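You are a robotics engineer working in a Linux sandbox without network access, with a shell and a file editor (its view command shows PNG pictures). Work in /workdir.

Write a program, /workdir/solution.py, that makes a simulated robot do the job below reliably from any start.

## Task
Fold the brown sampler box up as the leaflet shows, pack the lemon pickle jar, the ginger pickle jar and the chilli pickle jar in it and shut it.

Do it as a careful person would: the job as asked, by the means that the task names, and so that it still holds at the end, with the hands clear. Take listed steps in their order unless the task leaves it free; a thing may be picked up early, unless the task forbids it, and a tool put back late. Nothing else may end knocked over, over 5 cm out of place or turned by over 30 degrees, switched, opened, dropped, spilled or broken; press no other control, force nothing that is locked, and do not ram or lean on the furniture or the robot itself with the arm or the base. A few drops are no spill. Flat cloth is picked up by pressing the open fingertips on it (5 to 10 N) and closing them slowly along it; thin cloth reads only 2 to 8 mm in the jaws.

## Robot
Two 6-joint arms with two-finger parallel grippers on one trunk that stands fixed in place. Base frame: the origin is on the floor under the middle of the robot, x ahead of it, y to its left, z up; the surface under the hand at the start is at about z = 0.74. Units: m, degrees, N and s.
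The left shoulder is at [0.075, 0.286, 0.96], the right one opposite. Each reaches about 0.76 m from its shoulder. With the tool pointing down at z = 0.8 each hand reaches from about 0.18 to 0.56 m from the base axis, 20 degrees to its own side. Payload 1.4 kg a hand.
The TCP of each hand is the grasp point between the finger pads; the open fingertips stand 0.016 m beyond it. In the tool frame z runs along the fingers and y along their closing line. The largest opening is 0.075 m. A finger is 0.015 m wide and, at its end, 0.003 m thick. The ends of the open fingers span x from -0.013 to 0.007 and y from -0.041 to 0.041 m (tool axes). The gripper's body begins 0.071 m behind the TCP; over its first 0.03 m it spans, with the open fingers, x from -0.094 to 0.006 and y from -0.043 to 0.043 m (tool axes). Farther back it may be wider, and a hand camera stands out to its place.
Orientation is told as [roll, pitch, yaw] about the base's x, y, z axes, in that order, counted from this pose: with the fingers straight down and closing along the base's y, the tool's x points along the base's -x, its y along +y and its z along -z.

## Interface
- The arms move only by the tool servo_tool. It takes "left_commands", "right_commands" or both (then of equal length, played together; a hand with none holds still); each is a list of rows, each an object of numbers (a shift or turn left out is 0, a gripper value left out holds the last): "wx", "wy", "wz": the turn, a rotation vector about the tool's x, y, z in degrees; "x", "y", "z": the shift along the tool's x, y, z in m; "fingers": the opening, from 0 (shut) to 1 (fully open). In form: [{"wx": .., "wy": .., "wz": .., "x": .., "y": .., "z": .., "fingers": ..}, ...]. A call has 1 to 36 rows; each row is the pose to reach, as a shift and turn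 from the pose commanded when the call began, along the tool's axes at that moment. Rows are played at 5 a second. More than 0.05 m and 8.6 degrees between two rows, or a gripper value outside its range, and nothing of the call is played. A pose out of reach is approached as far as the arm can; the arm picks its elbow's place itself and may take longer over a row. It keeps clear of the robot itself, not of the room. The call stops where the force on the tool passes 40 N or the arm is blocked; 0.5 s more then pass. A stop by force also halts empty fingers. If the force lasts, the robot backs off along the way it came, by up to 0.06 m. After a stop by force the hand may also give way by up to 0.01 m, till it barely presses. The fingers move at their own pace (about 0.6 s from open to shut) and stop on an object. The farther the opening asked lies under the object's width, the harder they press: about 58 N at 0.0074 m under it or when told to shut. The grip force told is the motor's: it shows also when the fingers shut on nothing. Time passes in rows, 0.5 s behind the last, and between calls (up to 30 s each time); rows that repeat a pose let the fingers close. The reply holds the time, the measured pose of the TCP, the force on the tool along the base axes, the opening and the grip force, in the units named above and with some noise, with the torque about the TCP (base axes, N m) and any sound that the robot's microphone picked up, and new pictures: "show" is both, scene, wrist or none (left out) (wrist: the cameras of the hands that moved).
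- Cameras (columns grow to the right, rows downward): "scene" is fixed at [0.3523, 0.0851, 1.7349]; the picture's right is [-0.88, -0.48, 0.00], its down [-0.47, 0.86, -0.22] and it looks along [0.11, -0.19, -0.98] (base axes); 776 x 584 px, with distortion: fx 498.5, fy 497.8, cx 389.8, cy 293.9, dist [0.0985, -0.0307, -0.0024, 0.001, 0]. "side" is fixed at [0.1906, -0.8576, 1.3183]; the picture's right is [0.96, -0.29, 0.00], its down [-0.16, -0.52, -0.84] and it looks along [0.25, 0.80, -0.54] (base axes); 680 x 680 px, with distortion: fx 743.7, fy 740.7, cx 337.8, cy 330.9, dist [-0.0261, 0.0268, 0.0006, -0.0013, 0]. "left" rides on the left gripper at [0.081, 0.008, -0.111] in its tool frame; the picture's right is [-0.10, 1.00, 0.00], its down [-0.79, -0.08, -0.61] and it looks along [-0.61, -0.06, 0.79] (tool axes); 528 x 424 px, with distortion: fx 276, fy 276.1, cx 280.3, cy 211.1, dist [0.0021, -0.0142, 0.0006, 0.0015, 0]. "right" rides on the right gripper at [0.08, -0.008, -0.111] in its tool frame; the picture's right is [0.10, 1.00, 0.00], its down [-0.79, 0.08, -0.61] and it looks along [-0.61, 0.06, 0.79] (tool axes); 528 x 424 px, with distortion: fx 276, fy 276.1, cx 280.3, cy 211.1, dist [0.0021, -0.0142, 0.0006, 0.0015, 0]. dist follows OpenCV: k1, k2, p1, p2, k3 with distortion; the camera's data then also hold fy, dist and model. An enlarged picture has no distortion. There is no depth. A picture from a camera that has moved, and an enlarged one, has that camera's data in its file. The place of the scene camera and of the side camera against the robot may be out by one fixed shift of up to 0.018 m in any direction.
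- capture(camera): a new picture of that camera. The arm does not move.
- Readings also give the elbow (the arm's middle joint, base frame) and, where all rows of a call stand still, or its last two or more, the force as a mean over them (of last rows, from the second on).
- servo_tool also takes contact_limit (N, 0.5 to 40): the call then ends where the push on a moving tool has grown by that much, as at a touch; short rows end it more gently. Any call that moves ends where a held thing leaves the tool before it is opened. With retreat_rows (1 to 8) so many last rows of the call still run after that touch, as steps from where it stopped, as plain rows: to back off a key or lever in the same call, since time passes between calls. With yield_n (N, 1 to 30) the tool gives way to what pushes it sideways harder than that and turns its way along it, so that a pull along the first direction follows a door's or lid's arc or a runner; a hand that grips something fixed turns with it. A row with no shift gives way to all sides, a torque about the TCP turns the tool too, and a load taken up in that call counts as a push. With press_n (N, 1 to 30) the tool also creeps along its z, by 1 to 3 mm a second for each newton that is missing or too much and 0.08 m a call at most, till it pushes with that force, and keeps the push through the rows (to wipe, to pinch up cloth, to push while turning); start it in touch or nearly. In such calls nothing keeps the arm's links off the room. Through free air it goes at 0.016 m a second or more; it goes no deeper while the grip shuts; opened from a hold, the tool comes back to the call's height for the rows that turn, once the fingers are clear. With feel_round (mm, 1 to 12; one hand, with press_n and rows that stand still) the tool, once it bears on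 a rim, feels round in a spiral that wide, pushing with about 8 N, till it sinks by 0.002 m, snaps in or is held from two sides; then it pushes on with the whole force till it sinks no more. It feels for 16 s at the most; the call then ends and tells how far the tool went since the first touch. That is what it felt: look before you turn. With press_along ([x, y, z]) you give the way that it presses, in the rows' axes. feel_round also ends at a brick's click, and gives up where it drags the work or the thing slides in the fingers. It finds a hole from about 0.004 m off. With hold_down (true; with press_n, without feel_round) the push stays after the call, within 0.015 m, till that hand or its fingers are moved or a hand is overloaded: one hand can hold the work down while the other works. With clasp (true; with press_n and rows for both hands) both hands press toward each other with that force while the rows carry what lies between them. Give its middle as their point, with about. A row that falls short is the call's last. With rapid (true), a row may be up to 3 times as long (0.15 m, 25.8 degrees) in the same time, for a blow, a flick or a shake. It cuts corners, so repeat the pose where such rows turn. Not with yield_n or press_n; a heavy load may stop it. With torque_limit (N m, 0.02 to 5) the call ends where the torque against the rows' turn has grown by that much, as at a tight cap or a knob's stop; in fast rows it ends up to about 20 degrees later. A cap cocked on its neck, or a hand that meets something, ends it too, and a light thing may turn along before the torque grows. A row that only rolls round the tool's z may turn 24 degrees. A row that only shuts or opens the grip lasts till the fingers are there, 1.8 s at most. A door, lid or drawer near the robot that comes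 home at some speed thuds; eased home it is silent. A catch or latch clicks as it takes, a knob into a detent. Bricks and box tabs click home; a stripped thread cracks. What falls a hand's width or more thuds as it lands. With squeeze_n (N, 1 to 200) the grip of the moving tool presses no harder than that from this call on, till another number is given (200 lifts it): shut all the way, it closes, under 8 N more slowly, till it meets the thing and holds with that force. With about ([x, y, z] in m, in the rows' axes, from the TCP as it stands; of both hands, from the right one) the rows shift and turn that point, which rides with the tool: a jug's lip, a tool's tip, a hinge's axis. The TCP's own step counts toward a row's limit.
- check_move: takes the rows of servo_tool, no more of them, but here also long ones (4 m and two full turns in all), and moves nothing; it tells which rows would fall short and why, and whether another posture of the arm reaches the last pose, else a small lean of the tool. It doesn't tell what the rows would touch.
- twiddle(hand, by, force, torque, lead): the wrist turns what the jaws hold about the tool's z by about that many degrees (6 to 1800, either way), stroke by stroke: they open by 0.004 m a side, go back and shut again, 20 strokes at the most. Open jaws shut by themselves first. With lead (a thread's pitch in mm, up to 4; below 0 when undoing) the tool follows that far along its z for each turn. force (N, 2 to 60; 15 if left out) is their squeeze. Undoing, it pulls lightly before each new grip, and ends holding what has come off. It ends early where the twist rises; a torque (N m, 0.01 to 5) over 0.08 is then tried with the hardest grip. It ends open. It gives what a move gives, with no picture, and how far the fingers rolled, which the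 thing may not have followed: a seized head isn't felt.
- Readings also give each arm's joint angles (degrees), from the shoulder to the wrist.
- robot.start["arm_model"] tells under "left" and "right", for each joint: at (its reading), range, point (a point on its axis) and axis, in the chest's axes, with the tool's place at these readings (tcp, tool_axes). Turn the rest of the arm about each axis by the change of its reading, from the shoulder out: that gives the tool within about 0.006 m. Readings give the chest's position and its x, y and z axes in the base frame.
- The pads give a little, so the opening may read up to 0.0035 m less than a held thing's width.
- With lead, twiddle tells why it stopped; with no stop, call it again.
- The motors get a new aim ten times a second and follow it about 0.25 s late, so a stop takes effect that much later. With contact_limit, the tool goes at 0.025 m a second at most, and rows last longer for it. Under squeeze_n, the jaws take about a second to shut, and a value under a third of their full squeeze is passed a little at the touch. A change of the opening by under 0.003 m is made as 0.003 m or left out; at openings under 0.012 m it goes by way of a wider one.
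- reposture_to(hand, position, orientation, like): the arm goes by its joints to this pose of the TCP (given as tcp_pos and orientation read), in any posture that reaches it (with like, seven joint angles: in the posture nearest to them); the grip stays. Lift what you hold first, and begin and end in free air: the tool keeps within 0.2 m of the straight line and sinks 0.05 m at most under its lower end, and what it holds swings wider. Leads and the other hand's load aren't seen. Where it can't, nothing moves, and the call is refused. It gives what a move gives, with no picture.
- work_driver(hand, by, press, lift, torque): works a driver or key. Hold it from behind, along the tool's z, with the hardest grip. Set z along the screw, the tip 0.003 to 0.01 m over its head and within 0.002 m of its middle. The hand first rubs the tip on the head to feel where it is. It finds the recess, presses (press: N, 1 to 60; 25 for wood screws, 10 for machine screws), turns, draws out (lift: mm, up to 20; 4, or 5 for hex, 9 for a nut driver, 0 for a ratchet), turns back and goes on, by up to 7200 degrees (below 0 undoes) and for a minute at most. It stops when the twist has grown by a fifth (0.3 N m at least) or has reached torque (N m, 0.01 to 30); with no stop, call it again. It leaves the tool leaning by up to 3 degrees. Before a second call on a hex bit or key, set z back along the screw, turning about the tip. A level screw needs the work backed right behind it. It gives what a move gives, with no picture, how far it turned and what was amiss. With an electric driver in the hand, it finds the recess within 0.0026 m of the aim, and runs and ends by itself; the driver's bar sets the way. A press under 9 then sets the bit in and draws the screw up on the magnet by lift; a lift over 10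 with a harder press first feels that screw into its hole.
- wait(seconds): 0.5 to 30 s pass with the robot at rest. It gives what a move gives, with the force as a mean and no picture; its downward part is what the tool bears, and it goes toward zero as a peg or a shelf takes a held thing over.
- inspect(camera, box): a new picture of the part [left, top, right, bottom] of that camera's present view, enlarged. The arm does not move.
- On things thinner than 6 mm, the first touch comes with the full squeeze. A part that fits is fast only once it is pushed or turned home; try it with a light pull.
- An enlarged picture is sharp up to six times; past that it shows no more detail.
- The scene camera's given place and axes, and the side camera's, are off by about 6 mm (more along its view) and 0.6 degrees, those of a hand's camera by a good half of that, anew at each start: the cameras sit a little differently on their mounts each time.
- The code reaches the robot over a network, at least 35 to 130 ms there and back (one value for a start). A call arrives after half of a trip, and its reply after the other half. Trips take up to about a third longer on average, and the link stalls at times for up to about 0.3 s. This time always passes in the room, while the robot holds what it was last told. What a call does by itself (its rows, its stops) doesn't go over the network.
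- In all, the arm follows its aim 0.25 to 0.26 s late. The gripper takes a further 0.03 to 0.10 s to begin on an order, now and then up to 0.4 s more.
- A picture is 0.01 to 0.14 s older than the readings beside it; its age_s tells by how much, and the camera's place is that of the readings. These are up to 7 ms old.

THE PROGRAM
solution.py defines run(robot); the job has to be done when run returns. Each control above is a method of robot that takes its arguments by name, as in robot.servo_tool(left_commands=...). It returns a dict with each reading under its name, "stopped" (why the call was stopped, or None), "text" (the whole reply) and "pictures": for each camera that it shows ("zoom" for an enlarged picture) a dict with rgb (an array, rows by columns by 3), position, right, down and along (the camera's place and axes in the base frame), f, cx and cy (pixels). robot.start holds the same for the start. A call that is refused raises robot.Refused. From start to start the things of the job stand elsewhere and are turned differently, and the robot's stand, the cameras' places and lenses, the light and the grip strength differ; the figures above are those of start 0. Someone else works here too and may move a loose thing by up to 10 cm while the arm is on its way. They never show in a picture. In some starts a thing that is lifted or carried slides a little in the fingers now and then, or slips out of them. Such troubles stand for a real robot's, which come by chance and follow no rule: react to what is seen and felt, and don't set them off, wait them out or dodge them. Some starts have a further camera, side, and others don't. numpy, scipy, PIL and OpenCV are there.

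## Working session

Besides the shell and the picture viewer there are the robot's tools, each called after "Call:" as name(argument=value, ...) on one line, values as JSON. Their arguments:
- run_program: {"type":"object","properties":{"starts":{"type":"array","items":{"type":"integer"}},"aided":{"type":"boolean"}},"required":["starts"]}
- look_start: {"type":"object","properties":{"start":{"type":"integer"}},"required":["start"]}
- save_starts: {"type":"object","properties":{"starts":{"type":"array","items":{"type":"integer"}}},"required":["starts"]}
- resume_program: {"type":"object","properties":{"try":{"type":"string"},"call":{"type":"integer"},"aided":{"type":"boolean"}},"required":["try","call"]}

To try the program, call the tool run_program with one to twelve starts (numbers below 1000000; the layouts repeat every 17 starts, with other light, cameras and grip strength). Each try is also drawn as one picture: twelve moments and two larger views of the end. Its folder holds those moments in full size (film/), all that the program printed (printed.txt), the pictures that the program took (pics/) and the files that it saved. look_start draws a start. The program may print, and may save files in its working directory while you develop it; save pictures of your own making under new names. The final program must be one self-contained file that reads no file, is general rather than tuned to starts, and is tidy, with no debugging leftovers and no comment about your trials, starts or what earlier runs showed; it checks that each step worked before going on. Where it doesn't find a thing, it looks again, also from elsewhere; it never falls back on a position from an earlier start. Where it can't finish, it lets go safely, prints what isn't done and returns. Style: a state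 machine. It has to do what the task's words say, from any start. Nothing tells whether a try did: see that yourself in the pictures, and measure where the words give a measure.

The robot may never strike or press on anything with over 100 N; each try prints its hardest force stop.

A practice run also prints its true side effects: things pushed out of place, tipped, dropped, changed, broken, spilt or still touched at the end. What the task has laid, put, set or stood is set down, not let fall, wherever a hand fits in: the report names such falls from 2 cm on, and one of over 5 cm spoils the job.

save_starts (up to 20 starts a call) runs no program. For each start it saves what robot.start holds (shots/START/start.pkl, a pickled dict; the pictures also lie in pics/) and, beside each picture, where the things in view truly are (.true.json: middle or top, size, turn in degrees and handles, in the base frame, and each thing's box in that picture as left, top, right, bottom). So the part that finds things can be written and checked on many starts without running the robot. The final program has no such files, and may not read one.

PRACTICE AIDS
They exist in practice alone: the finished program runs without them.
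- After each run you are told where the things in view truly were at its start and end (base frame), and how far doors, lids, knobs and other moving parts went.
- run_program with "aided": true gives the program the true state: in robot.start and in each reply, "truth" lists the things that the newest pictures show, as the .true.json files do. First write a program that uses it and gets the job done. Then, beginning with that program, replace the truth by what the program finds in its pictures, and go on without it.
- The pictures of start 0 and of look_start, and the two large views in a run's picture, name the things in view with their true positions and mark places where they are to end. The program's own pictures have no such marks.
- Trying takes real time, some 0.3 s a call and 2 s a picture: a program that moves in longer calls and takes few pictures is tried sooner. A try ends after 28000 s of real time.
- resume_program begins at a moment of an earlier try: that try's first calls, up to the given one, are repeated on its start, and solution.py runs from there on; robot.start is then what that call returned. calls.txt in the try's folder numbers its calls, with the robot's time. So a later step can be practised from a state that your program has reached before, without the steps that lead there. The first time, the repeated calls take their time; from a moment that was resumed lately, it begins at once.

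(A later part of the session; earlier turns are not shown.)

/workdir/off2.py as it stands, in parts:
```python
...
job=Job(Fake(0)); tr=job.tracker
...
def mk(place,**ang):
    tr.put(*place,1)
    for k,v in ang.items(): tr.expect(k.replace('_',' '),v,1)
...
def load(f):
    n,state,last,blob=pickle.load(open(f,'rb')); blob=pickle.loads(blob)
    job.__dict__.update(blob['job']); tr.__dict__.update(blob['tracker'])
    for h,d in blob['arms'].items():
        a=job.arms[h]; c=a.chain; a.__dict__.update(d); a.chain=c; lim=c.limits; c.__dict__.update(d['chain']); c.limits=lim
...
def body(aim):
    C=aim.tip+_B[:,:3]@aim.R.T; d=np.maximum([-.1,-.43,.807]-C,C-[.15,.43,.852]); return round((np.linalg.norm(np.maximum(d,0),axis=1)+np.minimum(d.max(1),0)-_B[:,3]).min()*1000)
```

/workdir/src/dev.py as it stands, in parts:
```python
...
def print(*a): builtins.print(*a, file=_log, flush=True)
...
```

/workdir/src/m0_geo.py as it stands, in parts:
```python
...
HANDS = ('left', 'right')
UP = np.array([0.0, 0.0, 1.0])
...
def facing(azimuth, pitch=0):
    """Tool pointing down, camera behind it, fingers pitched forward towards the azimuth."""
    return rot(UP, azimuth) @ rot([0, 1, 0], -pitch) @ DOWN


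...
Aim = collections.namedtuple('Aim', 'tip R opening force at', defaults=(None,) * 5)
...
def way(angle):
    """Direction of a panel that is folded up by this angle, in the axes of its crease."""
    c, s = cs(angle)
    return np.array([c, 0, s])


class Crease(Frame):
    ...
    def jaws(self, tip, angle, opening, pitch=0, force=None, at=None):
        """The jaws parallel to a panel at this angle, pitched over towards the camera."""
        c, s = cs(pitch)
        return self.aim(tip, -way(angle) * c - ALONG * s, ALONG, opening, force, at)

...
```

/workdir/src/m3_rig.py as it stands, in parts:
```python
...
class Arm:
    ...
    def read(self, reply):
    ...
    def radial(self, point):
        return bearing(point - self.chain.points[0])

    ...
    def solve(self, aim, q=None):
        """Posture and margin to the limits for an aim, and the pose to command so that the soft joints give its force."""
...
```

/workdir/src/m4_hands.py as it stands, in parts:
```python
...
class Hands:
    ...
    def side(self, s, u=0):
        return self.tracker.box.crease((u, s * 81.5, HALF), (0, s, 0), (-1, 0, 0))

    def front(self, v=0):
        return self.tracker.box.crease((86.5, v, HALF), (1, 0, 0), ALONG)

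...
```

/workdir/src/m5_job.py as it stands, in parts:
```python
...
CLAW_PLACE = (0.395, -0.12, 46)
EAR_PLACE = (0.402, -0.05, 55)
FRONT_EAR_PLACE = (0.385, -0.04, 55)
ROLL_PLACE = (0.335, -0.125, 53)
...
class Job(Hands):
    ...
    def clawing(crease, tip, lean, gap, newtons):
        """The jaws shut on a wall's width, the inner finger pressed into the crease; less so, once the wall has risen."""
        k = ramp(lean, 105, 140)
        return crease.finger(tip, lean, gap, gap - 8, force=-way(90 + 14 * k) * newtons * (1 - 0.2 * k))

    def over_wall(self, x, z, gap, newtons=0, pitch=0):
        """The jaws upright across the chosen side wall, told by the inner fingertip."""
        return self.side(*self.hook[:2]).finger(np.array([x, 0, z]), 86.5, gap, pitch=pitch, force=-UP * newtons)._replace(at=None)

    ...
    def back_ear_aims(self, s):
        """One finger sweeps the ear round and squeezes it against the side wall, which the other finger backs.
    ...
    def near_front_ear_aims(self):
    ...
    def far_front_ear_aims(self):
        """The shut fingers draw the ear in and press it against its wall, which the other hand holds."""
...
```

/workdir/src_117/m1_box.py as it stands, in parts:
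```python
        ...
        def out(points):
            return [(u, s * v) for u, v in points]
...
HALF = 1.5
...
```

```bash
cd /workdir && sed -n 330,610p src/m5_job.py
```

```text
                self.rig.wait(2)
        self.go('right', [on_top(55), on_top(100)])
        require('click' in self.rig.heard, 'the tabs did not click into their slots')
        self.done.add('front wall')
        for name, angle in (('front', 89.5), ('top', 77), ('inner', 102), ('near wall', 89), ('far wall', 89), ('near front ear', 90), ('far front ear', 90)):
            self.tracker.lock(name, angle)
        self.rest('right')
        self.let_go('left')
        return self.back_wall

    # ---- back wall, wings and flap

    def prepare_tipping(self):
        """Sets up the function that tips the tray, which the left hand holds, about a line across it: it gives the
        tray's frame and the hand's aim. The tray slides on the table meanwhile, so that the hand stays within reach."""
        box, aim_for = self.tracker.box, self.grip_on_box('left')

        def tipped(angle, hinge):
            c, s = cs(angle)
            axes, edge = box.axes @ rot(ALONG, -angle), box.point((hinge + (83 - hinge) * (1 - c) + 30 * s, 0, 0))
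            tray = Frame(edge - axes[:, 0] * hinge / 1000, axes)
            return tray, aim_for(tray)._replace(at=edge - box.axes[:, 0] * 0.049)
        self.tipped = tipped

    def level_tray(self):
        """Lays the tray flat again, if the left hand holds it tipped."""
        if self.tipped:
            tipped, self.tipped = self.tipped, None
            tray, flat = tipped(0, 0)
            angle = -rotvec(self.arms['left'].pose.R @ flat.R.T) @ tray.axes[:, 1] / RAD
            if abs(angle) > 4:
                self.go('left', [tipped(a, 88 if angle < 0 else -86.5)[1] for a in steps(angle, 0, 5)])

    def back_wall(self):
        """Tips the tray up onto its back wall, which lies on the table."""
        self.take_front_wall()
        self.carry('left', TIP_PLACE)
        self.prepare_tipping()
        course = [(a, 6 * ramp(a, 0, 25)) for a in steps(0, 89, 5) + [89] * 6] + [(a, 2 * ramp(a, 40, 89)) for a in steps(89, 0, 6)]
        self.go('left', [self.tipped(angle, -86.5)[1]._replace(force=-UP * newtons) for angle, newtons in course])
        self.level_tray()
        require(self.arms['left'].width > 7, 'the box slipped out of the jaws')
        self.tracker.loosen(4)
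        require(self.measure('back', (35, 18, 0), 'scene', 'left') > 6, 'the back wall does not stay bent')
        self.done.add('back wall')
        return self.crease_lid

    def on_flap(self, lid, v, lean, opening, out=0):
        """The jaws astride the flap of a lid in this frame, leaning at an angle to the table."""
        slope = math.degrees(math.atan2(-lid.axes[2, 0], lid.axes[2, 2]))
        return withdrawn(lid.crease((-298.4, v, 0), (-1, 0, 0), ALONG).astride(lean - slope, opening, 18, 25), out)

    def crease_lid(self):
        """The left hand offers the flap to the right one, which bends the lid over while it keeps the back wall down."""
        def offered(opening, out=0):
            return self.on_flap(self.tracker.panel('lid'), -20, self.slope() + self.tracker.angle('flap') + 25 + out / 4, opening, out)

        self.take_front_wall()
        self.carry('left', LID_PLACE)
        self.prepare_tipping()
        tipped, flat = self.tipped, self.tracker.box
        self.go('left', [tipped(angle, 88)[1] for angle in steps(0, -25, 5)])
        try:
            self.tracker.box = tipped(-25, 88)[0]
            self.tracker.loosen(3, back=8, lid=4)
            self.approach('right', lambda: offered(70, 45), 'scene')
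            self.go('right', [offered(70), offered(40), offered(12)])
            self.pinch('right', offered(0), 1, 4.5, 'the flap')
        finally:
            self.tracker.box = flat
        start = -25, self.tracker.angle('back'), self.tracker.angle('lid')
        course = [*np.linspace(start, (0, 15, 70), 7), *np.linspace((0, 15, 70), (15, 0, 114), 7), *[(15, 0, 114)] * 6,
                  *np.linspace((15, 0, 114), (0, 32, 56), 7)]
        ways = {'left': [], 'right': []}
        for angle, back, lid in course:
            tray, aim = tipped(angle, 88 if angle < 0 else -135.4)
            ways['left'].append(aim)
            ways['right'].append(self.on_flap(self.tracker.panel('lid', tray, back=back, lid=lid), -20, back + lid - angle, 0))
        self.rig.move(ways)
        last = ways['right'][-1]._replace(opening=30)
        self.go('right', [last] * 2 + [withdrawn(last, 45)])
        self.level_tray()
        self.tracker.expect('back', 28, 12)
        self.tracker.loosen(3, flap=4)
        require(self.measure('lid', (58, 35, 5), 'scene', 'right', 'left') > 30, 'the lid does not stay bent')
        self.done.add('lid crease')
        return self.wings

    def lid(self, slope=None):
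        """The frame of the lid as it stands, or as it would stand if it were pushed to this slope."""
        back, lid = self.tracker.angle('back'), self.tracker.angle('lid')
        change = 0 if slope is None else slope - back - lid
        return self.tracker.panel('lid', back=back + 0.25 * change, lid=lid + 0.75 * change)

    def wings(self):
        self.take_front_wall()
        self.carry('left', WING_PLACE)
        for s in SIDES:
            wing = SIDES[s] + ' wing'
            if self.tracker.angle(wing) < 50:
                self.bend_wing(s)
            for _ in range(3):
                if wing not in self.done:
                    self.squeeze_wing(s)
            require(wing in self.done, f'the {wing} does not stay in')
        return self.flap

    def bend_wing(self, s):
        wing = SIDES[s] + ' wing'

        def on_wing(angle, opening, slope=70, out=0):
            tip = self.lid(slope).crease((-257, s * 77, 0), (0, s, 0), (-1, 0, 0)).point(way(angle) * 20)
            crease = self.lid(70).crease((-257, s * 77, 0), (0, s, 0), (-1, 0, 0))
            return withdrawn(crease.aim(np.zeros(3), -ALONG, -way(angle), opening)._replace(tip=tip), out)

        self.tracker.loosen(1, back=2, lid=4)
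        self.approach('right', lambda: on_wing(self.tracker.angle(wing), 60, self.slope(), 70), 'scene')
        angle, slope = self.tracker.angle(wing), self.slope()
        self.go('right', [on_wing(angle, 60, slope)] + [on_wing(angle, 60 - 45 * k, slope + (70 - slope) * k) for k in (0.3, 0.6, 1)])
        self.pinch('right', on_wing(angle, 0), 1, 4.5, f'the {wing}')
        self.go('right', [on_wing(a, 0) for a in steps(angle, 138) + [138] * 2 + steps(138, 75)] + [on_wing(75, 16)] * 2 + [on_wing(75, 25, out=70)])
        self.tracker.expect(wing, 72, 8)
        self.tracker.loosen(2, back=5, lid=7)
        self.locate('scene', 'right')
        require(self.tracker.angle(wing) > 50, f'the {wing} does not stay bent')

    def squeeze_wing(self, s):
        """One finger stays behind the lid while the other sweeps the wing over and squeezes it flat against the lid."""
        wing = SIDES[s] + ' wing'

        def astride(v, inner, outer, newtons=0, out=0):
            aim = self.lid(min(self.slope(), 78)).aim((0, 0, 0), (1, 0, 0), (0, -s, 0), inner - outer, (0, -s * newtons, 0))
            return aim._replace(tip=self.lid().point((-253 - out, s * v, (inner + outer) / 2)))

        self.approach('right', lambda: astride(112, 33, -20, out=80))
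        self.go('right', [astride(112, 33, -20)])
        self.go('right', [astride(*step) for step in ((90, 33, -20, 1), (78, 33, -16, 3), (66, 30, -12, 3.5), (56, 26, -8, 3.5),
                                                     (50, 19, -5, 3), (45, 13, -3, 2), (40, 11, -3, 2))], pace=0.25)
        self.go('right', [astride(40, 4.5, -1.5)._replace(opening=0)] * 8)
        flat = 2 < self.arms['right'].width < 9
        self.go('right', [astride(56, 15, -10), astride(80, 30, -15), astride(104, 30, -15), astride(104, 30, -15, out=90)])
        self.tracker.expect(wing, 91 if flat else 80, 4)
        self.tracker.loosen(2, back=3, lid=5)
        self.locate('scene', 'right')
        if flat and self.tracker.angle(wing) > LEAST[wing]:
            self.done.add(wing)

    def flap(self):
        def on_flap(slope, lean, opening, out=0):
            return self.on_flap(self.lid(slope), 25, lean, opening, out)

        def standing(opening, out=0):
            return on_flap(self.slope(), self.slope() + self.tracker.angle('flap') - 8, opening, out)

        self.take_front_wall()
        self.rest('right')
        self.carry('left', SHUT_PLACE)
        if 'flap' not in self.done:
            self.approach('right', lambda: standing(70, 55))
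            self.go('right', [standing(70), standing(40), standing(12)])
            lean = 68 + self.tracker.angle('flap')
            self.pinch('right', on_flap(68, lean, 0), 1, 4.5, 'the flap')
            self.go('right', [on_flap(*at, 0) for at in np.linspace((68, lean), (22, 160), 12)])
            require(self.arms['right'].width > 1, 'the flap slipped out of the jaws')
            self.go('right', [on_flap(*at, 0) for at in np.linspace((22, 160), (54, 123), 6)] + [on_flap(54, 123, 20)] * 2 + [on_flap(54, 123, 30, 60)])
            self.tracker.expect('flap', 66, 2)
            self.tracker.loosen(2, back=5, lid=9)
            self.locate('scene', 'right')
            self.rest('right')
            self.done.add('flap')
        self.let_go('left')
        return self.pack

    # ---- jars and lid

    def place_box(self):
        """Brings the box back to where it is packed and shut, should it have been moved."""
        self.rest_both()
        self.locate('scene')
        if self.misplaced(SHUT_PLACE, 18):
            self.take_front_wall()
            self.carry('left', SHUT_PLACE)
            self.let_go('left')
            self.rest('left')

    def pack(self):
        """Packs the jar that is easiest to reach, or brings one closer. One that has dropped into the box is set anew."""
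        self.place_box()
        self.find_jars([jar for jar in LIDS if jar not in self.done])
        if self.fallen:
            return self.clear_table
        outside = [jar for jar in LIDS if not self.packed(jar) or jar in self.upset and self.grasps(jar)]
        self.stowed = {jar: self.tracker.box.local(self.tracker.jar(jar)) for jar in LIDS if jar not in outside}
        self.done = self.done - set(LIDS) | set(self.stowed)
        if not outside:
            return self.lower_lid
        pocket = max(POCKETS, key=lambda pocket: min([50] + [np.linalg.norm(other - pocket) for other in self.stowed.values()]))
        targets = [(self.tracker.box.point(pocket), self.tracker.heading - 90 + yaw) for yaw in (10, 0)]
        moves = [(least < 0, move.grip, jar, move) for jar in outside for least in (2, -5) if (move := self.plan_move(jar, targets, least))]
        if not moves:
            self.shift_jar(max(outside, key=lambda jar: self.grasps(jar)[:1]), self.swept(SHUT_PLACE))
        elif self.pick(*(chosen := min(moves, key=lambda move: move[:2])[2:])):
            self.set_down(*chosen, pocket)
        return self.pack

    def at_back(self, u, z, lean=16, newtons=0, pitch=8):
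        """The right hand behind the box, wide open, told by its lower fingertip."""
        crease = self.tracker.box.crease((-86.5, 0, HALF), (-1, 0, 0), ALONG)
        return crease.finger(np.array([-86.5 - u, 0, z - HALF]), lean, -75, pitch=pitch, force=unit([-1, 0, -0.3]) * newtons)

    def at_front(self, u, z, lean=50, gap=0, force=None):
        """The left hand before the box, told by its upper fingertip."""
        return self.front().finger(np.array([u - 86.5, 0, z - HALF]), lean, gap, pitch=22, force=force)

    def lower_lid(self):
        """One right finger raises the back wall and the other brings the lid down, until the wings are in the tray.
        The left fingers keep the box from sliding away."""
        self.approach('left', lambda: self.at_front(125, 80))
        self.go('left', [self.at_front(115, 44), self.at_front(87, 44)], pace=0.5)
        self.tracker.loosen(1)
        low = ramp(self.slope(), 72, 46)
        self.approach('right', lambda: self.at_back(-210 - 80 * low, 25 + 15 * low, 26 + 9 * low, 0, 8 + 7 * low))
        self.go('right', [self.at_back(-210, 25, 26), self.at_back(-180, 11, 19)]
                + [self.at_back(u, z) for u, z in ((-160, 11), (-140, 11), (-122, 11), (-119, 19), (-116, 27))])
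        push = ((-112, 31, 2), (-108, 33, 3), (-104, 34, 4), (-100, 34, 5), (-96, 34, 6), (-92, 34, 7), (-88, 34, 7), (-88, 34, 7))
        self.rig.move({'left': [self.at_front(87, 44, force=np.array([-n, 0, 0])) for _, _, n in push],
                       'right': [self.at_back(u, z, 16, n) for u, z, n in push]})
        self.go('right', [self.at_back(-88, 34, lean, 6) for lean in steps(16, 56, 5)])
        self.go('left', [self.at_front(u, 44) for u in (92, 100, 125)] + [self.at_front(135, 60)])
        self.tracker.loosen(6, flap=4)
        self.locate('left', 'scene', spread=2, guesses=[dict(back=back, lid=lid) for back, lid in ((HELD_BACK, 69), (72, 65), (58, 58))])
        require(self.slope() > 148 and min(self.tracker.angle(SIDES[s] + ' wing') for s in SIDES) > 75, 'the wings did not go in')
        return self.tuck_flap

    def tuck_flap(self):
        """The left hand straddles the lid's front edge: one finger holds the flap in while the other presses the lid down."""
        def astride(gape, flap, clear=0, lower=None):
            edge = (-86.5, 0, HALF) + way(180 - HELD_BACK) * 48.9 + way(gape) * 163
            upper = edge - way(gape) * 22 + way(gape + 90) * (HALF + clear)
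            u, _, z = upper - (lower or edge + way(gape - flap) * 21 + way(gape - flap + 90) * (HALF + clear))
            return self.at_front(upper[0], upper[2], math.degrees(math.atan2(-u, z)), math.hypot(u, z))

        gape, flap = 180 - self.slope(), self.tracker.angle('flap')
        self.go('left', [self.at_front(135, 90), withdrawn(astride(gape, flap, 12), 45), astride(gape, flap, 12), astride(gape, flap, 3)]
                + [astride(*angles) for angles in np.linspace((gape, flap), (20, 118), 8)] + [astride(angle, 118) for angle in (20, 18, 16, 14, 12, 12)])
        self.go('left', [astride(gape, 90, 0, (u, 0, z)) for gape, u, z in ((11.5, 76, 67), (11, 86, 70), (10, 100, 69), (8, 110, 62), (5, 112, 54), (2, 112, 46), (0, 112, 41))])
        self.rig.move({'left': [astride(10, 90, 0, (112, 0, 68)), self.at_front(115, 120, 60, 60)],
                       'right': [withdrawn(self.arms['right'].pose, millimetres) for millimetres in (20, 80)]})
        self.tracker.loosen(6)
        self.look_at_lid()
        require(self.slope() > 168, 'the flap did not go in')
        self.done.add('flap in the tray')
        return self.press_lid

    def look_at_lid(self):
        self.locate('left', 'scene', spread=3, guesses=[dict(back=back, lid=lid, flap=flap) for back, lid, flap in (
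            (87, 93, 88), (87, 85, 90), (86, 74, 72), (65, 62, 70), (45, 55, 70))])

    def press_lid(self):
        """Presses the lid and the front wall's top home."""
        def on_top(u, z, newtons=0):
            return self.on_top(u, 0, z, newtons, (0.3, -0.15))

        self.rest('left')
        self.approach('right', lambda: on_top(62, 110))
        for u, newtons in ((60, 10), (82, 24), (80.5, 29)):
            self.go('right', [on_top(u, z) for z in (80, 70, 62, 57)] + [on_top(u, 54, newtons * k) for k in (0.3, 0.6) + (1,) * 10] + [on_top(u, 80)])
        self.rest('right')
        return self.inspect

    def inspect(self):
        self.travel('left', self.at_front(115, 120, 60, 60))
        self.tracker.loosen(3)
        self.look_at_lid()
        require(self.slope() > 175, 'the lid does not stay shut')
        self.done.add('shut lid')
        self.rest('left')
        return None
```

```bash
cd /workdir && cat src/m6_run.py src/dev.py off2.py
```

```text
    # ---- the machine

    def free_hand(self, hand):
        """Lets go of whatever the hand holds, without dropping it, and draws the hand back."""
        arm = self.arms[hand]
        if self.picked and arm.grip > 30 and 38 < arm.width < 47 and np.linalg.norm(arm.pose.tip - self.picked[0]) > 0.01:
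            home = Aim(*self.picked)
            with contextlib.suppress(Trouble):
                self.go(hand, [raised(arm.pose, 68 + (home.tip - arm.pose.tip)[2] * 1000)] + [raised(home, z) for z in (68, 12, 5, 1, -1)], pace=0.5)
        pose = arm.pose._replace(opening=min(arm.width + 14, 75) if arm.width > 1 else 0)
        if not self.resting(hand):
            for aims in ([pose] * 3, [withdrawn(pose, 30)], [raised(withdrawn(pose, 30), 50)]):
                with contextlib.suppress(Trouble):
                    self.go(hand, aims, squeeze_n=200)
        self.pinching.discard(hand)

    def free_hands(self):
        self.free_hand('right')
        with contextlib.suppress(Trouble):
            self.level_tray()
        self.free_hand('left')
        for hand in ('right', 'left', 'right'):
            with contextlib.suppress(Trouble):
                self.rest(hand)

    def recover(self):
        """With the hands clear, looks at how things stand, and strikes off what has come undone."""
        self.free_hands()
        if not self.found:
            return self.survey
        tracker = self.tracker
        tracker.loosen(10, **{name: 4 if name in self.done & {'flap', 'near wing', 'far wing'} else 10 for name in NAMES[1:] if tracker.angle(name) > 10})
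        if self.done.issuperset(LIDS):
            self.travel('left', self.at_front(115, 120, 60, 60))
            self.look_at_lid()
            self.done.discard('flap in the tray')
            if self.slope() > 168:
                self.done.add('flap in the tray')
                return self.press_lid
        else:
            self.look_round()
        self.done -= {name for name, least in LEAST.items() if tracker.angle(name) < least - 8 and ('ear' not in name or tracker.angle('front') < 20)}
        return self.clear_table

    def look_round(self):
        """Finds the box again, with the fixed camera and with each hand above it, and sees whether a fold has come undone."""
        guesses = [{}]
        if 'front wall' not in self.done:
            guesses += [{name: angle} for name in self.done if 'ear' in name.split() for angle in (90, 55, 10)]
        if 'front wall' not in self.done and 'far front ear' in self.done:
            guesses += [dict(front=a, top=b / 2, inner=b / 2) for a, b in ((2, 2), (25, 15), (48, 50), (50, 95), (88, 95), (88, 170))]
        self.locate('scene', guesses=guesses)
        for hand in HANDS:
            tip = self.tracker.box.point((40, 0, 160))
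            tip[:2] = np.clip(tip[:2], (0.34, -0.07), (0.42, 0.05))
            with contextlib.suppress(Trouble):
                self.travel(hand, Aim(tip, facing(self.arms[hand].radial(tip), 15), 75))
            self.locate(hand, 'scene', guesses=guesses)
            self.rest(hand)

    def work(self, state):
        """Runs the states. After a step that went wrong it recovers and goes on with the first step that is not done."""
        visits = collections.Counter()
        while state and max(self.failures.values(), default=0) < 5:
            visits[state.__name__] += 1
            try:
                require(visits[state.__name__] < 25, 'no headway')
                state = state()
            except Trouble as trouble:
                print(f'{state.__name__}: {trouble}')
                self.failures[state.__name__] += 1
                state = self.recover
        if state:
            self.free_hands()
            print('Not done:', ', '.join(part + ' jar' * (part in LIDS) for _, parts in STEPS for part in parts if part not in self.done))
        else:
            print('The box is folded, packed and shut.')


def run(robot):
    job = Job(robot)
    job.work(job.survey)


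# ================================================================ development harness
import builtins, pickle, glob, os, time as _time, traceback, inspect as _ins
np.set_printoptions(precision=0, suppress=True, linewidth=200)
_log, _trace = open('log.txt', 'w'), open('trace.txt', 'w')
def print(*a): builtins.print(*a, file=_log, flush=True)
TRUE = {'front wall': 'front', 'wall top': 'top', 'inner wall': 'inner', 'back wall': 'back', 'lid': 'lid', 'lid flap': 'flap'}
for _a, _b in (('left', 'far'), ('right', 'near')):
    TRUE.update({_a + ' side': _b + ' wall', _a + ' front ear': _b + ' front ear', _a + ' back ear': _b + ' back ear', _a + ' lid wing': _b + ' wing'})
def short(n): return ''.join(w[0] for w in n.split()[:-1]).upper() + n.split()[-1][:3 if ' ' not in n else 2]
class Proxy:
    def __init__(s, robot): s.robot, s.start, s.n, s.last, s.truth, s.Refused = robot, robot.start, 0, robot.start, {}, robot.Refused
    def __getattr__(s, name):
        def call(**k):
            r = getattr(s.robot, name)(**k); s.n += 1
            if 'time' in r: s.last = r
            if name in ('capture', 'inspect') and 'truth' in r: s.truth = {t['name']: t for t in r['truth']}
            odd = [l for l in r['text'].split('\n') if not l.startswith(('left_', 'right_', 'chest', 'time', 'head pan', 'left joints', 'right joints', 'stops so far'))]
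            if name != 'servo_tool': odd = [l for l in odd if 'heard' in l or 'stopped' in l]
            if odd: print('   !', where(), ' | '.join(odd).replace('out of reach, approached as far as the arm can', 'OOR').replace('; the commanded pose is now the measured one', '').replace(' (the readings are from after the stop)', '')[:200])
            return r
        return call
def where():
    f = _ins.currentframe(); out = []
    while f:
        if hasattr(Job, f.f_code.co_name) and f.f_code.co_name not in ('go', 'look', 'locate', 'work', 'see_jars', 'explain', 'measure', 'look_at_lid'): out.append('%s:%d' % (f.f_code.co_name, f.f_lineno))
        f = f.f_back
    return out[0].split(':')[0] + '<' + out[1] if len(out) > 1 and hasattr(Hands, out[0].split(':')[0]) else out[0] if out else ''
class D: troubles = 0; job = None; k = 0; state = ''; quiet = False
def overlay(view, fit, text):
    tr, p = D.job.tracker, view.picture; im = p.rgb[:, :, ::-1].copy(); eye = tr.eye(view)
    panel, flat = tr.outline.visible(tr.x[6:20], tr.box.local(eye.origin))[:2]; Rs, ts = unfold(tr.x[6:20])
    X = eye.local(tr.box.point(np.einsum('nij,nj->ni', Rs[panel], flat) + ts[panel])) / 1000
    for uv in np.clip(p.pixels(X[X[:, 2] > .03]), -99, 9999): cv2.circle(im, (int(uv[0] * 4), int(uv[1] * 4)), 4, (0, 255, 0) if fit else (0, 0, 255), -1, cv2.LINE_AA, 2)
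    im = cv2.resize(im, (528, int(im.shape[0] * 528 / im.shape[1])), interpolation=cv2.INTER_AREA)[:424]
    cv2.putText(im, text, (3, 36), 0, .6, (0, 255, 255), 1, cv2.LINE_AA); cv2.imwrite('a%03d.png' % D.k, im); D.k += 1
def compare():
    tr, T = D.job.tracker, D.job.rig.robot.truth; out = ''
    for n, m in TRUE.items():
        t = T.get('brown sampler box ' + n)
        if t and (abs(t['now'] - D.seen.get(m, (0, 0))[0]) > 2 or abs(tr.angle(m) - t['now'] - D.seen.get(m, (0, 0))[1]) > 2.5):
            out += ' %s=%.0f%+.0f' % (short(m), t['now'], tr.angle(m) - t['now']); D.seen[m] = t['now'], tr.angle(m) - t['now']
    b = T.get('brown sampler box')
    if b:
        e = np.r_[(tr.x[:2] - b['centre'][:2]) * 1000, tr.heading - b['yaw'] + 90]; at = np.r_[np.array(b['centre'][:2]) * 1000, b['yaw'] - 90, b['tilt']]
        if np.abs(at - D.seen.get('at', 0)).max() > 2.5: out += ' box(%.0f %.0f %.0f t%.0f)' % tuple(at); D.seen['at'] = at
        if np.abs(e - D.seen.get('e', 0)).max() > 2: out += ' err(%.0f %.0f %.1f)' % tuple(e); D.seen['e'] = e
    return out
D.seen = {}; Tracker.SOURCE['side'] = slice(20, 26)
_observe, _move = Tracker.observe, Rig.move
def observe(tr, view):
    fit = _observe(tr, view); text = where()
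    if text.startswith('search') or D.quiet: return fit
    s = 'NONE' if fit is None else 's%.2f z%.0f' % (np.average(fit['support'], weights=fit['weight']), fit['surprise']); c = compare()
    if c or fit is None or fit['surprise'] > 20 or D.state in WATCH: print('  a%d %s %s %s%s' % (D.k, view.camera[0].upper(), text, s, c))
    overlay(view, fit, text); return fit
def move(rig, ways, *a, **k):
    try: _move(rig, ways, *a, **k)
    finally:
        B = rig.tracker.box
        for h in ways:
            arm = rig.arms[h]
            builtins.print('%d %s %s tip%s F%s |%.0f| w%.1f g%.0f' % (rig.robot.n, where(), h[0], B.local(arm.pose.tip), arm.force @ B.axes, np.linalg.norm(arm.force), arm.width, arm.grip), file=_trace, flush=True)
        if D.state in WATCH and not where().startswith('travel'):
            B = rig.tracker.box
            for h in ways:
                arm = rig.arms[h]; extra = ''
                if WATCH[D.state]:
                    cam = WATCH[D.state] if WATCH[D.state] != 'hand' else h; extra = 'a%d' % D.k
                    x, P, post = rig.tracker.x.copy(), rig.tracker.P.copy(), dict(rig.tracker.posture)
                    overlay(rig.view(cam, None if cam == 'side' else B.point((-40, 0, 30)), .2), None, where()); extra += compare()
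                    rig.tracker.x, rig.tracker.P, rig.tracker.posture = x, P, post
                print('    %s %s tip%s F%s w%.1f g%.0f %s' % (where(), h[0], B.local(arm.pose.tip), arm.force @ B.axes, arm.width, arm.grip, extra))
_locate, _explain = Hands.locate, Hands.explain
def explain(job, views, slide, *a):
    r = _explain(job, views, slide, *a); D.tried.append('%d:%.1f/%.2f' % (slide, *r[:2])); return r
def locate(job, *cameras, guesses=({},), **k):
    tr = job.tracker; views = {c: job.view(c) for c in cameras}; crease = list(guesses[0])
    job.view, D.quiet, D.tried, ok = (lambda c: views.get(c) or Hands.view(job, c)), True, [], None
    try: _locate(job, *cameras, guesses=guesses, **k); ok = True
    finally:
        D.quiet = False; job.__dict__.pop('view', 0); c = compare(); text = where()
        if c or len(D.tried) > 1 or crease or D.state in WATCH:
            print('  a%d %s %s %s%s%s' % (D.k, ''.join(c[0].upper() for c in cameras), text, ' '.join(D.tried), ''.join(' [%s %.0f]' % (short(n), tr.angle(n)) for n in crease), c))
        for v in views.values(): overlay(v, ok, text)
D.tried = []
Tracker.observe, Rig.move, Hands.locate, Hands.explain = observe, move, locate, explain
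def run(robot):
    proxy = Proxy(robot)
    if robot.start['time'] > .5:
        num = os.getcwd().split('start')[-1]; best = None
        for f in sorted(glob.glob('/workdir/runs/*_start%s/snap*.pkl' % num)):
            n, state, last, blob = pickle.load(open(f, 'rb'))
            d = abs(last['time'] - robot.start['time']) * .002 + sum(np.linalg.norm(np.array(last[h + '_tcp_pos']) - robot.start[h + '_tcp_pos']) for h in HANDS)
            if state != 'exp' and (best is None or d <= best[0]): best = d, f, n, state, blob
        print('resumed', round(best[0], 4), best[1]); proxy.n, state = best[2:4]
        job = Job.__new__(Job); job.rig = Rig.__new__(Rig); job.tracker = Tracker(); blob = pickle.loads(best[4])
        job.tipped = job.picked = None; job.stowed = {}; job.fallen = {}; job.upset = set(); job.tried = []; job.failures = collections.Counter(); job.__dict__.update(blob['job']); job.tracker.__dict__.update(blob['tracker']); job.rig.__dict__.update(blob['rig'])
        job.rig.robot, job.rig.tracker = proxy, job.tracker; job.arms = job.rig.arms = {}
        for h, d in blob['arms'].items():
            arm = job.arms[h] = Arm.__new__(Arm); arm.__dict__.update(d); arm.tracker = job.tracker
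            arm.chain = Chain.__new__(Chain); arm.chain.__dict__.update(d['chain'])
            if not hasattr(arm, 'joints'): arm.read(robot.start); arm.stopped = True; arm.chain.limits = arm.chain.limits + np.array([1, -1]) * RAD; arm.chain.limits[2, 0] = Chain.ELBOW_STRAIGHT * RAD
        for arm in job.arms.values(): arm.chain.limits[2, 0] = Chain.ELBOW_STRAIGHT * RAD
        state = FROM or {'shut': 'lower_lid'}.get(state, state)
    else: job, state = Job(proxy), 'survey'
    D.job = job
    def wrapped(name):
        method = getattr(job, name)
        def state():
            D.state = name
            blob = dict(job={k: v for k, v in job.__dict__.items() if k not in ('rig', 'tracker', 'arms') and not callable(v)},
                        tracker={k: v for k, v in job.tracker.__dict__.items() if k != 'outline'},
                        rig={k: v for k, v in job.rig.__dict__.items() if k not in ('robot', 'tracker', 'arms')},
                        arms={h: {k: (v.__dict__ if k == 'chain' else v) for k, v in a.__dict__.items() if k != 'tracker'} for h, a in job.arms.items()})
            pickle.dump((proxy.n, name, {k: v for k, v in proxy.last.items() if k != 'pictures'}, pickle.dumps(blob)), open('snap%03d.pkl' % proxy.n, 'wb'))
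            print('== %s call %d t%.0f cpu%.0f' % (name, proxy.n, proxy.last['time'], _time.process_time()))
            if name == 'clear_table' and not D.seen.get('leaf'): D.seen['leaf'] = 1; print('   ! leaflet', job.tracker.leaflet and np.array(job.tracker.leaflet) * (1000, 1000, 1))
            if name == STOP: raise SystemExit
            try: return method()
            except Trouble as t:
                tb = [f for f in traceback.extract_tb(t.__traceback__) if hasattr(Job, f.name)]
                print('TROUBLE', t, [(f.name, f.lineno) for f in tb])
                post = dict(job.tracker.posture), job.tracker.state
                for cam in ('scene', 'left', 'right'): overlay(job.rig.view(cam, job.tracker.box.point((0, 0, 30)), .3), None, 'TROUBLE')
                job.tracker.posture, job.tracker.state = post; print('  a%d-%d %s' % (D.k - 3, D.k - 1, compare())); D.troubles += 1
                if D.troubles > RECOVER * 3: raise SystemExit
                raise
        state.__name__ = name
        return state
    for name in STATES: setattr(job, name, wrapped(name))
    try: job.work(getattr(job, state))
    except SystemExit: pass
    except Exception: print(traceback.format_exc()[-900:])
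    print('END call %d t%.0f cpu%.0f' % (proxy.n, proxy.last['time'], _time.process_time()))
STATES = 'survey clear_table pull_blank side_walls claw_wall pinch_wall bend_wall back_ears front_ears roll_front lock_front back_wall crease_lid wings flap pack lower_lid tuck_flap press_lid inspect recover'.split()
WATCH, STOP, FROM, RECOVER = {}, None, None, True
import pickle,sys,glob,json
exec(''.join(open('/workdir/src/'+f).read()+'\n\n' for f in ('m0_geo.py','m1_box.py','m2_see.py','m3_rig.py','m4_hands.py','m5_job.py')))
np.set_printoptions(precision=0,suppress=True,linewidth=200)
class Fake:
    def __init__(s,i): s.start=pickle.load(open(f'/workdir/shots/{i}/start.pkl','rb'))
job=Job(Fake(0)); tr=job.tracker
def park(h,aim=None):
    a=job.arms[h]; aim=aim or REST[h]; a.q=a.solve(aim)[0]; a.reading=a.command=(aim.tip,aim.R)
    if aim.opening is not None: a.width=aim.opening
def mk(place,**ang):
    tr.put(*place,1)
    for k,v in ang.items(): tr.expect(k.replace('_',' '),v,1)
def chk(h,aims,show=False):
    a=job.arms[h]; q=None; Q=[]; M=[]; W=[]; w=0
    for aim in aims:
        if aim.tip is None: continue
        q,m0,(t,R)=a.solve(aim,q); w=w if aim.opening is None else aim.opening
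        q,m=a.chain.inverse(t,R,q); Q.append(q); M.append(min(m,m0)); W.append(w)
    P=job.planner(h,max(W)); G={k:round(g.min()*1000) for k,g in P.gaps(np.array(Q)).items()}
    if show:
        for q,m,w in zip(Q,M,W): print('  ',np.degrees(q),round(m),{k:round(g[0]*1000) for k,g in job.planner(h,w).gaps(q[None]).items() if g[0]<.025})
    k=int(np.argmin(M))
    return round(M[k]),G,np.degrees(Q[k])
def brief(r): return 'm%d '%r[0]+(str(r[2]) if r[0]<6 else '')+' '.join('%s%d'%(k[:2],v) for k,v in r[1].items() if v<15 and k not in('card','table'))
for h in HANDS: park(h)
def load(f):
    n,state,last,blob=pickle.load(open(f,'rb')); blob=pickle.loads(blob)
    job.__dict__.update(blob['job']); tr.__dict__.update(blob['tracker'])
    for h,d in blob['arms'].items():
        a=job.arms[h]; c=a.chain; a.__dict__.update(d); a.chain=c; lim=c.limits; c.__dict__.update(d['chain']); c.limits=lim
job.arms['left'].stopped=False
_B=np.array([[2,19,-114,11],[-75,16,-88,45],[22,18,-158,22],[92,0,-137,23],[-2,26,-75,32.]]); _B=np.vstack([_B,_B*[1,-1,1,1]])/1000
def body(aim):
    C=aim.tip+_B[:,:3]@aim.R.T; d=np.maximum([-.1,-.43,.807]-C,C-[.15,.43,.852]); return round((np.linalg.norm(np.maximum(d,0),axis=1)+np.minimum(d.max(1),0)-_B[:,3]).min()*1000)
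```

```bash
cd /workdir && ls runs | tail -20 && cat runs/118_start203/log.txt | cut -c1-220 | head -120; cat src/m0_geo.py | sed -n 60,186p
```

```text
115_start163
115_start168
115_start169
116_start150
117_start171
117_start174
117_start175
117_start178
117_start180
117_start182
117_start183
117_start186
118_start187
118_start190
118_start191
118_start193
118_start194
118_start196
118_start200
118_start203
== survey call 0 t0 cpu1
  a0 S survey:1652 s0.73 z0 box(338 -38 52 t0) err(-7 13 0.1)
  a1 R survey:1659 NONE
  a2 R survey:1659 NONE
  a3 R survey:1659 s0.81 z7 err(3 4 0.0)
  a5 L survey:1659 s0.72 z5 err(2 1 -0.1)
== clear_table call 18 t46 cpu11
   ! leaflet [ 547. -242.  -54.]
== clear_table call 30 t69 cpu16
== side_walls call 31 t69 cpu17
== claw_wall call 31 t69 cpu18
  a14 R claw_wall:1759 0:6.3/0.75 [Fwa 22] Fwa=25-3 box(341 -40 51 t0)
== claw_wall call 41 t92 cpu21
  a16 R claw_wall:1759 0:7.1/0.75 [Fwa 41] Fwa=44-2 box(344 -44 51 t0)
== claw_wall call 50 t110 cpu23
== pinch_wall call 52 t113 cpu24
   ! pinch_wall:1766 stopped in row 7 (right hand): the held thing left the tool
TROUBLE the far wall is not in the jaws [('pinch_wall', 1767), ('pinch', 1275)]
  a18-20  Fwa=75-33 box(340 -40 52 t0) err(7 -1 -1.1)
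pinch_wall: the far wall is not in the jaws
== recover call 60 t121 cpu24
  a21 S look_round:2277 0:17.4/0.81 box(325 -33 53 t0) err(2 3 -0.5)
  a22 LS look_round:2283 0:19.4/0.79 Fwa=44+0
== clear_table call 74 t150 cpu28
== side_walls call 75 t150 cpu29
== claw_wall call 75 t150 cpu30
== pinch_wall call 77 t156 cpu30
   ! pinch_wall:1766 stopped in row 7 (right hand): the held thing left the tool
TROUBLE the far wall is not in the jaws [('pinch_wall', 1767), ('pinch', 1275)]
  a28-30  Fwa=76-33 box(320 -29 54 t0) err(7 -2 -1.5)
pinch_wall: the far wall is not in the jaws
== recover call 85 t165 cpu31
  a31 S look_round:2277 0:16.9/0.81 box(303 -20 55 t0) err(2 2 0.0)
  a32 LS look_round:2283 0:19.3/0.78 Fwa=44-0
== clear_table call 99 t194 cpu35
== side_walls call 100 t194 cpu36
== claw_wall call 100 t194 cpu36
== pinch_wall call 102 t201 cpu37
   ! pinch_wall:1766 stopped in row 7 (right hand): the held thing left the tool
  a38 R pinch_wall:1770 0:5.1/0.73 Fwa=86-2
  a39 SR carry<pinch_wall:1771 0:20.0/0.68 box(387 -118 46 t0)
== bend_wall call 110 t212 cpu39
  a41 RS bend_wall:1786 0:22.4/0.67 [Fwa 82] Fwa=86-5 FFea=-8+8 FBea=-8+9 box(403 -123 46 t0)
== side_walls call 115 t235 cpu41
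  a44 SR carry<place_tray:1805 0:18.4/0.64 15:18.4/0.64 Fwa=81-3 box(392 -123 46 t0) err(4 0 -0.4)
== claw_wall call 124 t251 cpu44
  a48 R claw_wall:1759 0:4.9/0.75 [Nwa 24] Nwa=21+3
== claw_wall call 134 t277 cpu48
  a50 R claw_wall:1759 0:5.2/0.73 [Nwa 37] Nwa=38-1
== claw_wall call 143 t301 cpu51
== pinch_wall call 145 t303 cpu51
   ! pinch_wall:1765 right hand OOR: row 2 (row 2: the arm would meet the robot's body; short by 0.016 m and 1.0 degrees)
TROUBLE a pose is out of reach [('pinch_wall', 1765), ('go', 1164)]
  a52-54 
pinch_wall: a pose is out of reach
== recover call 149 t305 cpu52
  a55 S look_round:2277 0:19.9/0.80 Nwa=38-6
== clear_table call 164 t335 cpu57
== side_walls call 165 t335 cpu58
== claw_wall call 165 t335 cpu58
  a62 R claw_wall:1759 0:5.9/0.76 [Nwa 51] Nwa=54-4 box(387 -121 46 t0)
== claw_wall call 174 t360 cpu62
== pinch_wall call 176 t362 cpu62
   ! pinch_wall:1765 right hand OOR: row 1 (row 1: the arm would meet the robot's body; short by 0.003 m and 1.0 degrees)
  a64 R pinch_wall:1770 0:0.6/0.54 15:0.0/0.00 Fwa=81-0 Nwa=65+11 box(402 -135 46 t0) err(-2 3 -1.6)
  a65 SR carry<pinch_wall:1771 0:4.0/0.56 15:2.9/0.61 fro=2-2 Nwa=84-5 box(389 -48 56 t3) err(7 -1 0.3)
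== bend_wall call 183 t372 cpu67
  a67 RS bend_wall:1786 0:10.5/0.70 [Nwa 80] fro=0-0 box(384 -36 55 t0)
== side_walls call 188 t397 cpu70
== back_ears call 188 t397 cpu70
  a69 R approach<take_far_wall:1313 0:9.0/0.71 Nwa=84-2
  a70 SR carry<place_tray:1805 0:24.1/0.63 15:24.1/0.64 Fwa=81-3 box(393 -47 56 t0)
  a73 R approach<fold_ear:1820 0:6.1/0.62 15:6.1/0.62
   ! fold_ear:1821 right hand OOR: row 3 (row 3: the arm would meet the robot's body; short by 0.015 m and 0.0 degrees)
TROUBLE a pose is out of reach [('back_ears', 1797), ('fold_ear', 1821), ('go', 1164)]
  a74-76 
END call 208 t432 cpu76
    return rot(UP, azimuth) @ rot([0, 1, 0], -pitch) @ DOWN


def steps(a, b, d=8):
    return list(np.linspace(a, b, int(math.ceil(abs(b - a) / d)) + 1))[1:]


def skew(v):
    return np.array([[0, -v[2], v[1]], [v[2], 0, -v[0]], [-v[1], v[0], 0]])


def bearing(v):
    return math.degrees(math.atan2(v[1], v[0]))


# A pose of the point midway between the fingertips, with the opening in mm and the force
# that the hand is to exert at a point (at the fingertips unless given).
Aim = collections.namedtuple('Aim', 'tip R opening force at', defaults=(None,) * 5)


class Frame:
    """Axes at a point of the room, in which places are told in millimetres."""

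    def __init__(self, origin, axes):
        self.origin, self.axes = np.asarray(origin, float), np.asarray(axes, float)

    def point(self, p):
        return self.origin + np.asarray(p, float) @ self.axes.T / 1000

    def local(self, X):
        return (X - self.origin) @ self.axes * 1000

    def aim(self, tip, fingers, camera, opening=None, force=None, at=None):
        return Aim(self.point(tip), frame(self.axes @ fingers, self.axes @ camera), opening,
                   None if force is None else self.axes @ force, None if at is None else self.point(at))

    def crease(self, point, outward, camera):
        return Crease(self.point(point), self.axes @ np.array([outward, camera, UP], float).T)


def way(angle):
    """Direction of a panel that is folded up by this angle, in the axes of its crease."""
    c, s = cs(angle)
    return np.array([c, 0, s])


class Crease(Frame):
    """Axes at a crease: outward, along it towards the hand's camera, and towards the inside face."""

    def jaws(self, tip, angle, opening, pitch=0, force=None, at=None):
        """The jaws parallel to a panel at this angle, pitched over towards the camera."""
        c, s = cs(pitch)
        return self.aim(tip, -way(angle) * c - ALONG * s, ALONG, opening, force, at)

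    def astride(self, angle, opening, radius, pitch=0, force=None):
        return self.jaws(way(angle) * radius, angle, opening, pitch, force)

    def finger(self, tip, angle, gap, opening=None, pitch=0, force=None):
        """The same, told by the tip of the finger on the inside (gap > 0) or on the outside (gap < 0)."""
        opening = abs(gap) if opening is None else opening
        return self.jaws(tip + way(angle - 90) * gap / 2, angle, opening, pitch, force, tip)


def lying(x, y, heading):
    """The frame of the box when it lies at this place."""
    return Frame([x, y, TABLE], rot(UP, heading))


class Chain:
    """Forward and inverse kinematics of one arm, from the robot's own arm model."""
    JOINTS = [0, 1, 3, 4, 5, 6]
    ELBOW_STRAIGHT, ELBOW_EASY = 17, 33

    def __init__(self, model, chest):
        self.zero = np.array(model['at'])[self.JOINTS] * RAD
        self.limits = (np.array(model['range'])[self.JOINTS] + (1, -1)) * RAD
        self.limits[2, 0] = self.ELBOW_STRAIGHT * RAD
        self.points = np.array(model['point'])[self.JOINTS] + chest
        self.axes = unit(np.array(model['axis'])[self.JOINTS])
        self.skews = np.array([skew(axis) for axis in self.axes])
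        u, _, v = np.linalg.svd(np.array(model['tool_axes']).T)
        self.tool = u @ v
        self.tip = np.array(model['tcp']) + chest + self.tool[:, 2] * TIP
        self.home = self.jacobian(self.inverse(self.points[0] * (0, 1, 0) + (0.4, 0, 0.86), facing(0))[0])

    def forward(self, q):
        """Fingertips, tool axes and each joint's point and axis; q may be a stack of postures."""
        d = (q - self.zero)[..., None, None]
        turns = np.eye(3) + np.sin(d) * self.skews + (1 - np.cos(d)) * (self.skews @ self.skews)
        R, t, points, axes = np.eye(3) + 0 * d[..., 0, :, :], 0, [], []
        for i in range(6):
            points.append(R @ self.points[i] + t)
            axes.append(R @ self.axes[i])
            R = R @ turns[..., i, :, :]
            t = points[-1] - R @ self.points[i]
        return R @ self.tip + t, R @ self.tool, np.stack(points, -2), np.stack(axes, -2)

    def jacobian(self, q):
        tip, R, points, axes = self.forward(q)
        return tip, R, np.vstack([np.cross(axes, tip - points).T, axes.T])

    def inverse(self, tip, R, q=None):
        """The joint angles that come nearest to a pose, in its place before its turn, and their margin:
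        the least distance to a limit in degrees or, below zero, the miss in units of 2 mm and 5 degrees."""
        if q is None:
            azimuth, found = bearing(tip - R[:, 2] * 0.17 - self.points[0]) * RAD * np.sign(self.axes[0][2]), []
            for roll in (0, -1.3, 1.3):
                found.append(self.inverse(tip, R, [azimuth, 0.6, 1.7, 0.5, 1.57, roll]))
                if found[-1][1] > -1:
                    break
            return max(found, key=lambda solution: solution[1])
        low, high = self.limits.T
        q = np.clip(q, low, high)
        for per_radian in (100, 1 / (5 * RAD)):
            weights = np.repeat([500, per_radian], 3)
            for _ in range(15):
                reached, axes, J = self.jacobian(q)
                error, J = np.r_[tip - reached, rotvec(R @ axes.T)] * weights, J * weights[:, None]
                if np.linalg.norm(error) < 0.05:
                    return q, np.minimum(q - low, high - q).min() / RAD
                for _ in range(3):
                    dq = np.linalg.solve(J.T @ J + 10 * np.eye(6), J.T @ error)
                    J[:, (q <= low) & (dq < 0) | (q >= high) & (dq > 0)] = 0
                if np.abs(dq).max() < 1e-4:
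                    break
                q = np.clip(q + dq * min(1, 0.4 / np.abs(dq).max()), low, high)
        return q, -np.linalg.norm(error)
```

```bash
cd /workdir && cat > t71.py <<'E'
exec(open('/workdir/off2.py').read())
def snap(run,name):
    fs=[f for f in sorted(glob.glob(f'/workdir/runs/{run}/snap*.pkl')) if pickle.load(open(f,'rb'))[1]==name]
    return fs[0] if fs else None
def readbody(h,aims):
    a=job.arms[h]; q=None; out=[]; M=[]
    for aim in aims:
        q,m,(t,R)=a.solve(aim,q); out.append(body(Aim(t,R))); M.append(m)
    return '%d/%d m%d'%(min(out),min(body(x) for x in aims),min(M))
def lean(h,aim):
    a=job.arms[h]; q,m,(t,R)=a.solve(aim); p=np.array([.05,0,-.12])
    return ((aim.tip+aim.R@p)-(t+R@p))*1000
for run in sorted(glob.glob('/workdir/runs/118_*')):
    run=run.split('/')[-1]; load(snap(run,'side_walls'))
    print(run,int(run.split('start')[1])%17, 'lean',*[lean(h,Aim(np.array([.35,-.1,.76]),facing(job.arms[h].radial(np.array([.35,-.1,.76]))))) for h in HANDS])
    for dx in (0,.015):
        s=np.array([dx,0,0])
        mk(CLAW_PLACE+s,far_wall=80,near_wall=40); job.hook=(1,0,138)
        A=readbody('right',[job.over_wall(*at,pitch=16) for at in ((-14, 20, 73.5), (-14, 7, 73.5), (-8, 6, 55),(-3,18,8))])
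        cr=job.side(1,0)
        A2=readbody('right',[job.over_wall(-14,z,73.5,pitch=z/6) for z in (25,12,3)]+[job.clawing(cr,np.zeros(3),l,45,27) for l in (88,110,138)])
        mk(EAR_PLACE+s,far_wall=80,near_wall=80)
        B=readbody('right',job.back_ear_aims(1)); B2=readbody('right',job.back_ear_aims(-1))
        mk(FRONT_EAR_PLACE+s); C=readbody('left',job.near_front_ear_aims()); C2=readbody('left',job.far_front_ear_aims())
        mk(ROLL_PLACE+s)
        beside=lambda angle,up=0: job.side(1,45).jaws(way(angle)*38+way(angle-90)*5+UP*up,np.interp(angle,(40,86),(72,83)),0)
        low=lambda u,z: job.front(25).jaws((u-86.5,0,z-HALF),47,0,18)
        D=readbody('left',[beside(a) for a in (40,60,96)]); D2=readbody('left',[low(212,40),low(210,11),low(168,9)])
        print('   dx',dx,'pinch',A,'| claw',A2,'| NBE',B,'| FBE',B2,'| NFE',C,'| FFE',C2,'| beside',D,'| low',D2)
E
python3 t71.py
```

```text
Traceback (most recent call last):
  File "/workdir/t71.py", line 14, in <module>
    run=run.split('/')[-1]; load(snap(run,'side_walls'))
                            ~~~~^^^^^^^^^^^^^^^^^^^^^^^^
  File "<string>", line 27, in load
TypeError: expected str, bytes or os.PathLike object, not NoneType
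```

```bash
cd /workdir && sed -i "s/    run=run.split('\/')\[-1\]; load(snap(run,'side_walls'))/    run=run.split('\/')[-1]\n    if not snap(run,'side_walls'): continue\n    load(snap(run,'side_walls'))/" t71.py && python3 t71.py
```

```text
118_start203 16 lean [9. 3. 3.] [ 21. -24.   4.]
   dx 0 pinch 30/55 m50 | claw 45/79 m41 | NBE 0/19 m20 | FBE 88/106 m40 | NFE 83/84 m18 | FFE 162/164 m50 | beside 32/28 m8 | low 174/181 m39
   dx 0.015 pinch 45/70 m53 | claw 59/93 m38 | NBE 16/34 m22 | FBE 103/121 m44 | NFE 98/99 m19 | FFE 177/179 m43 | beside 41/39 m10 | low 189/196 m39
```

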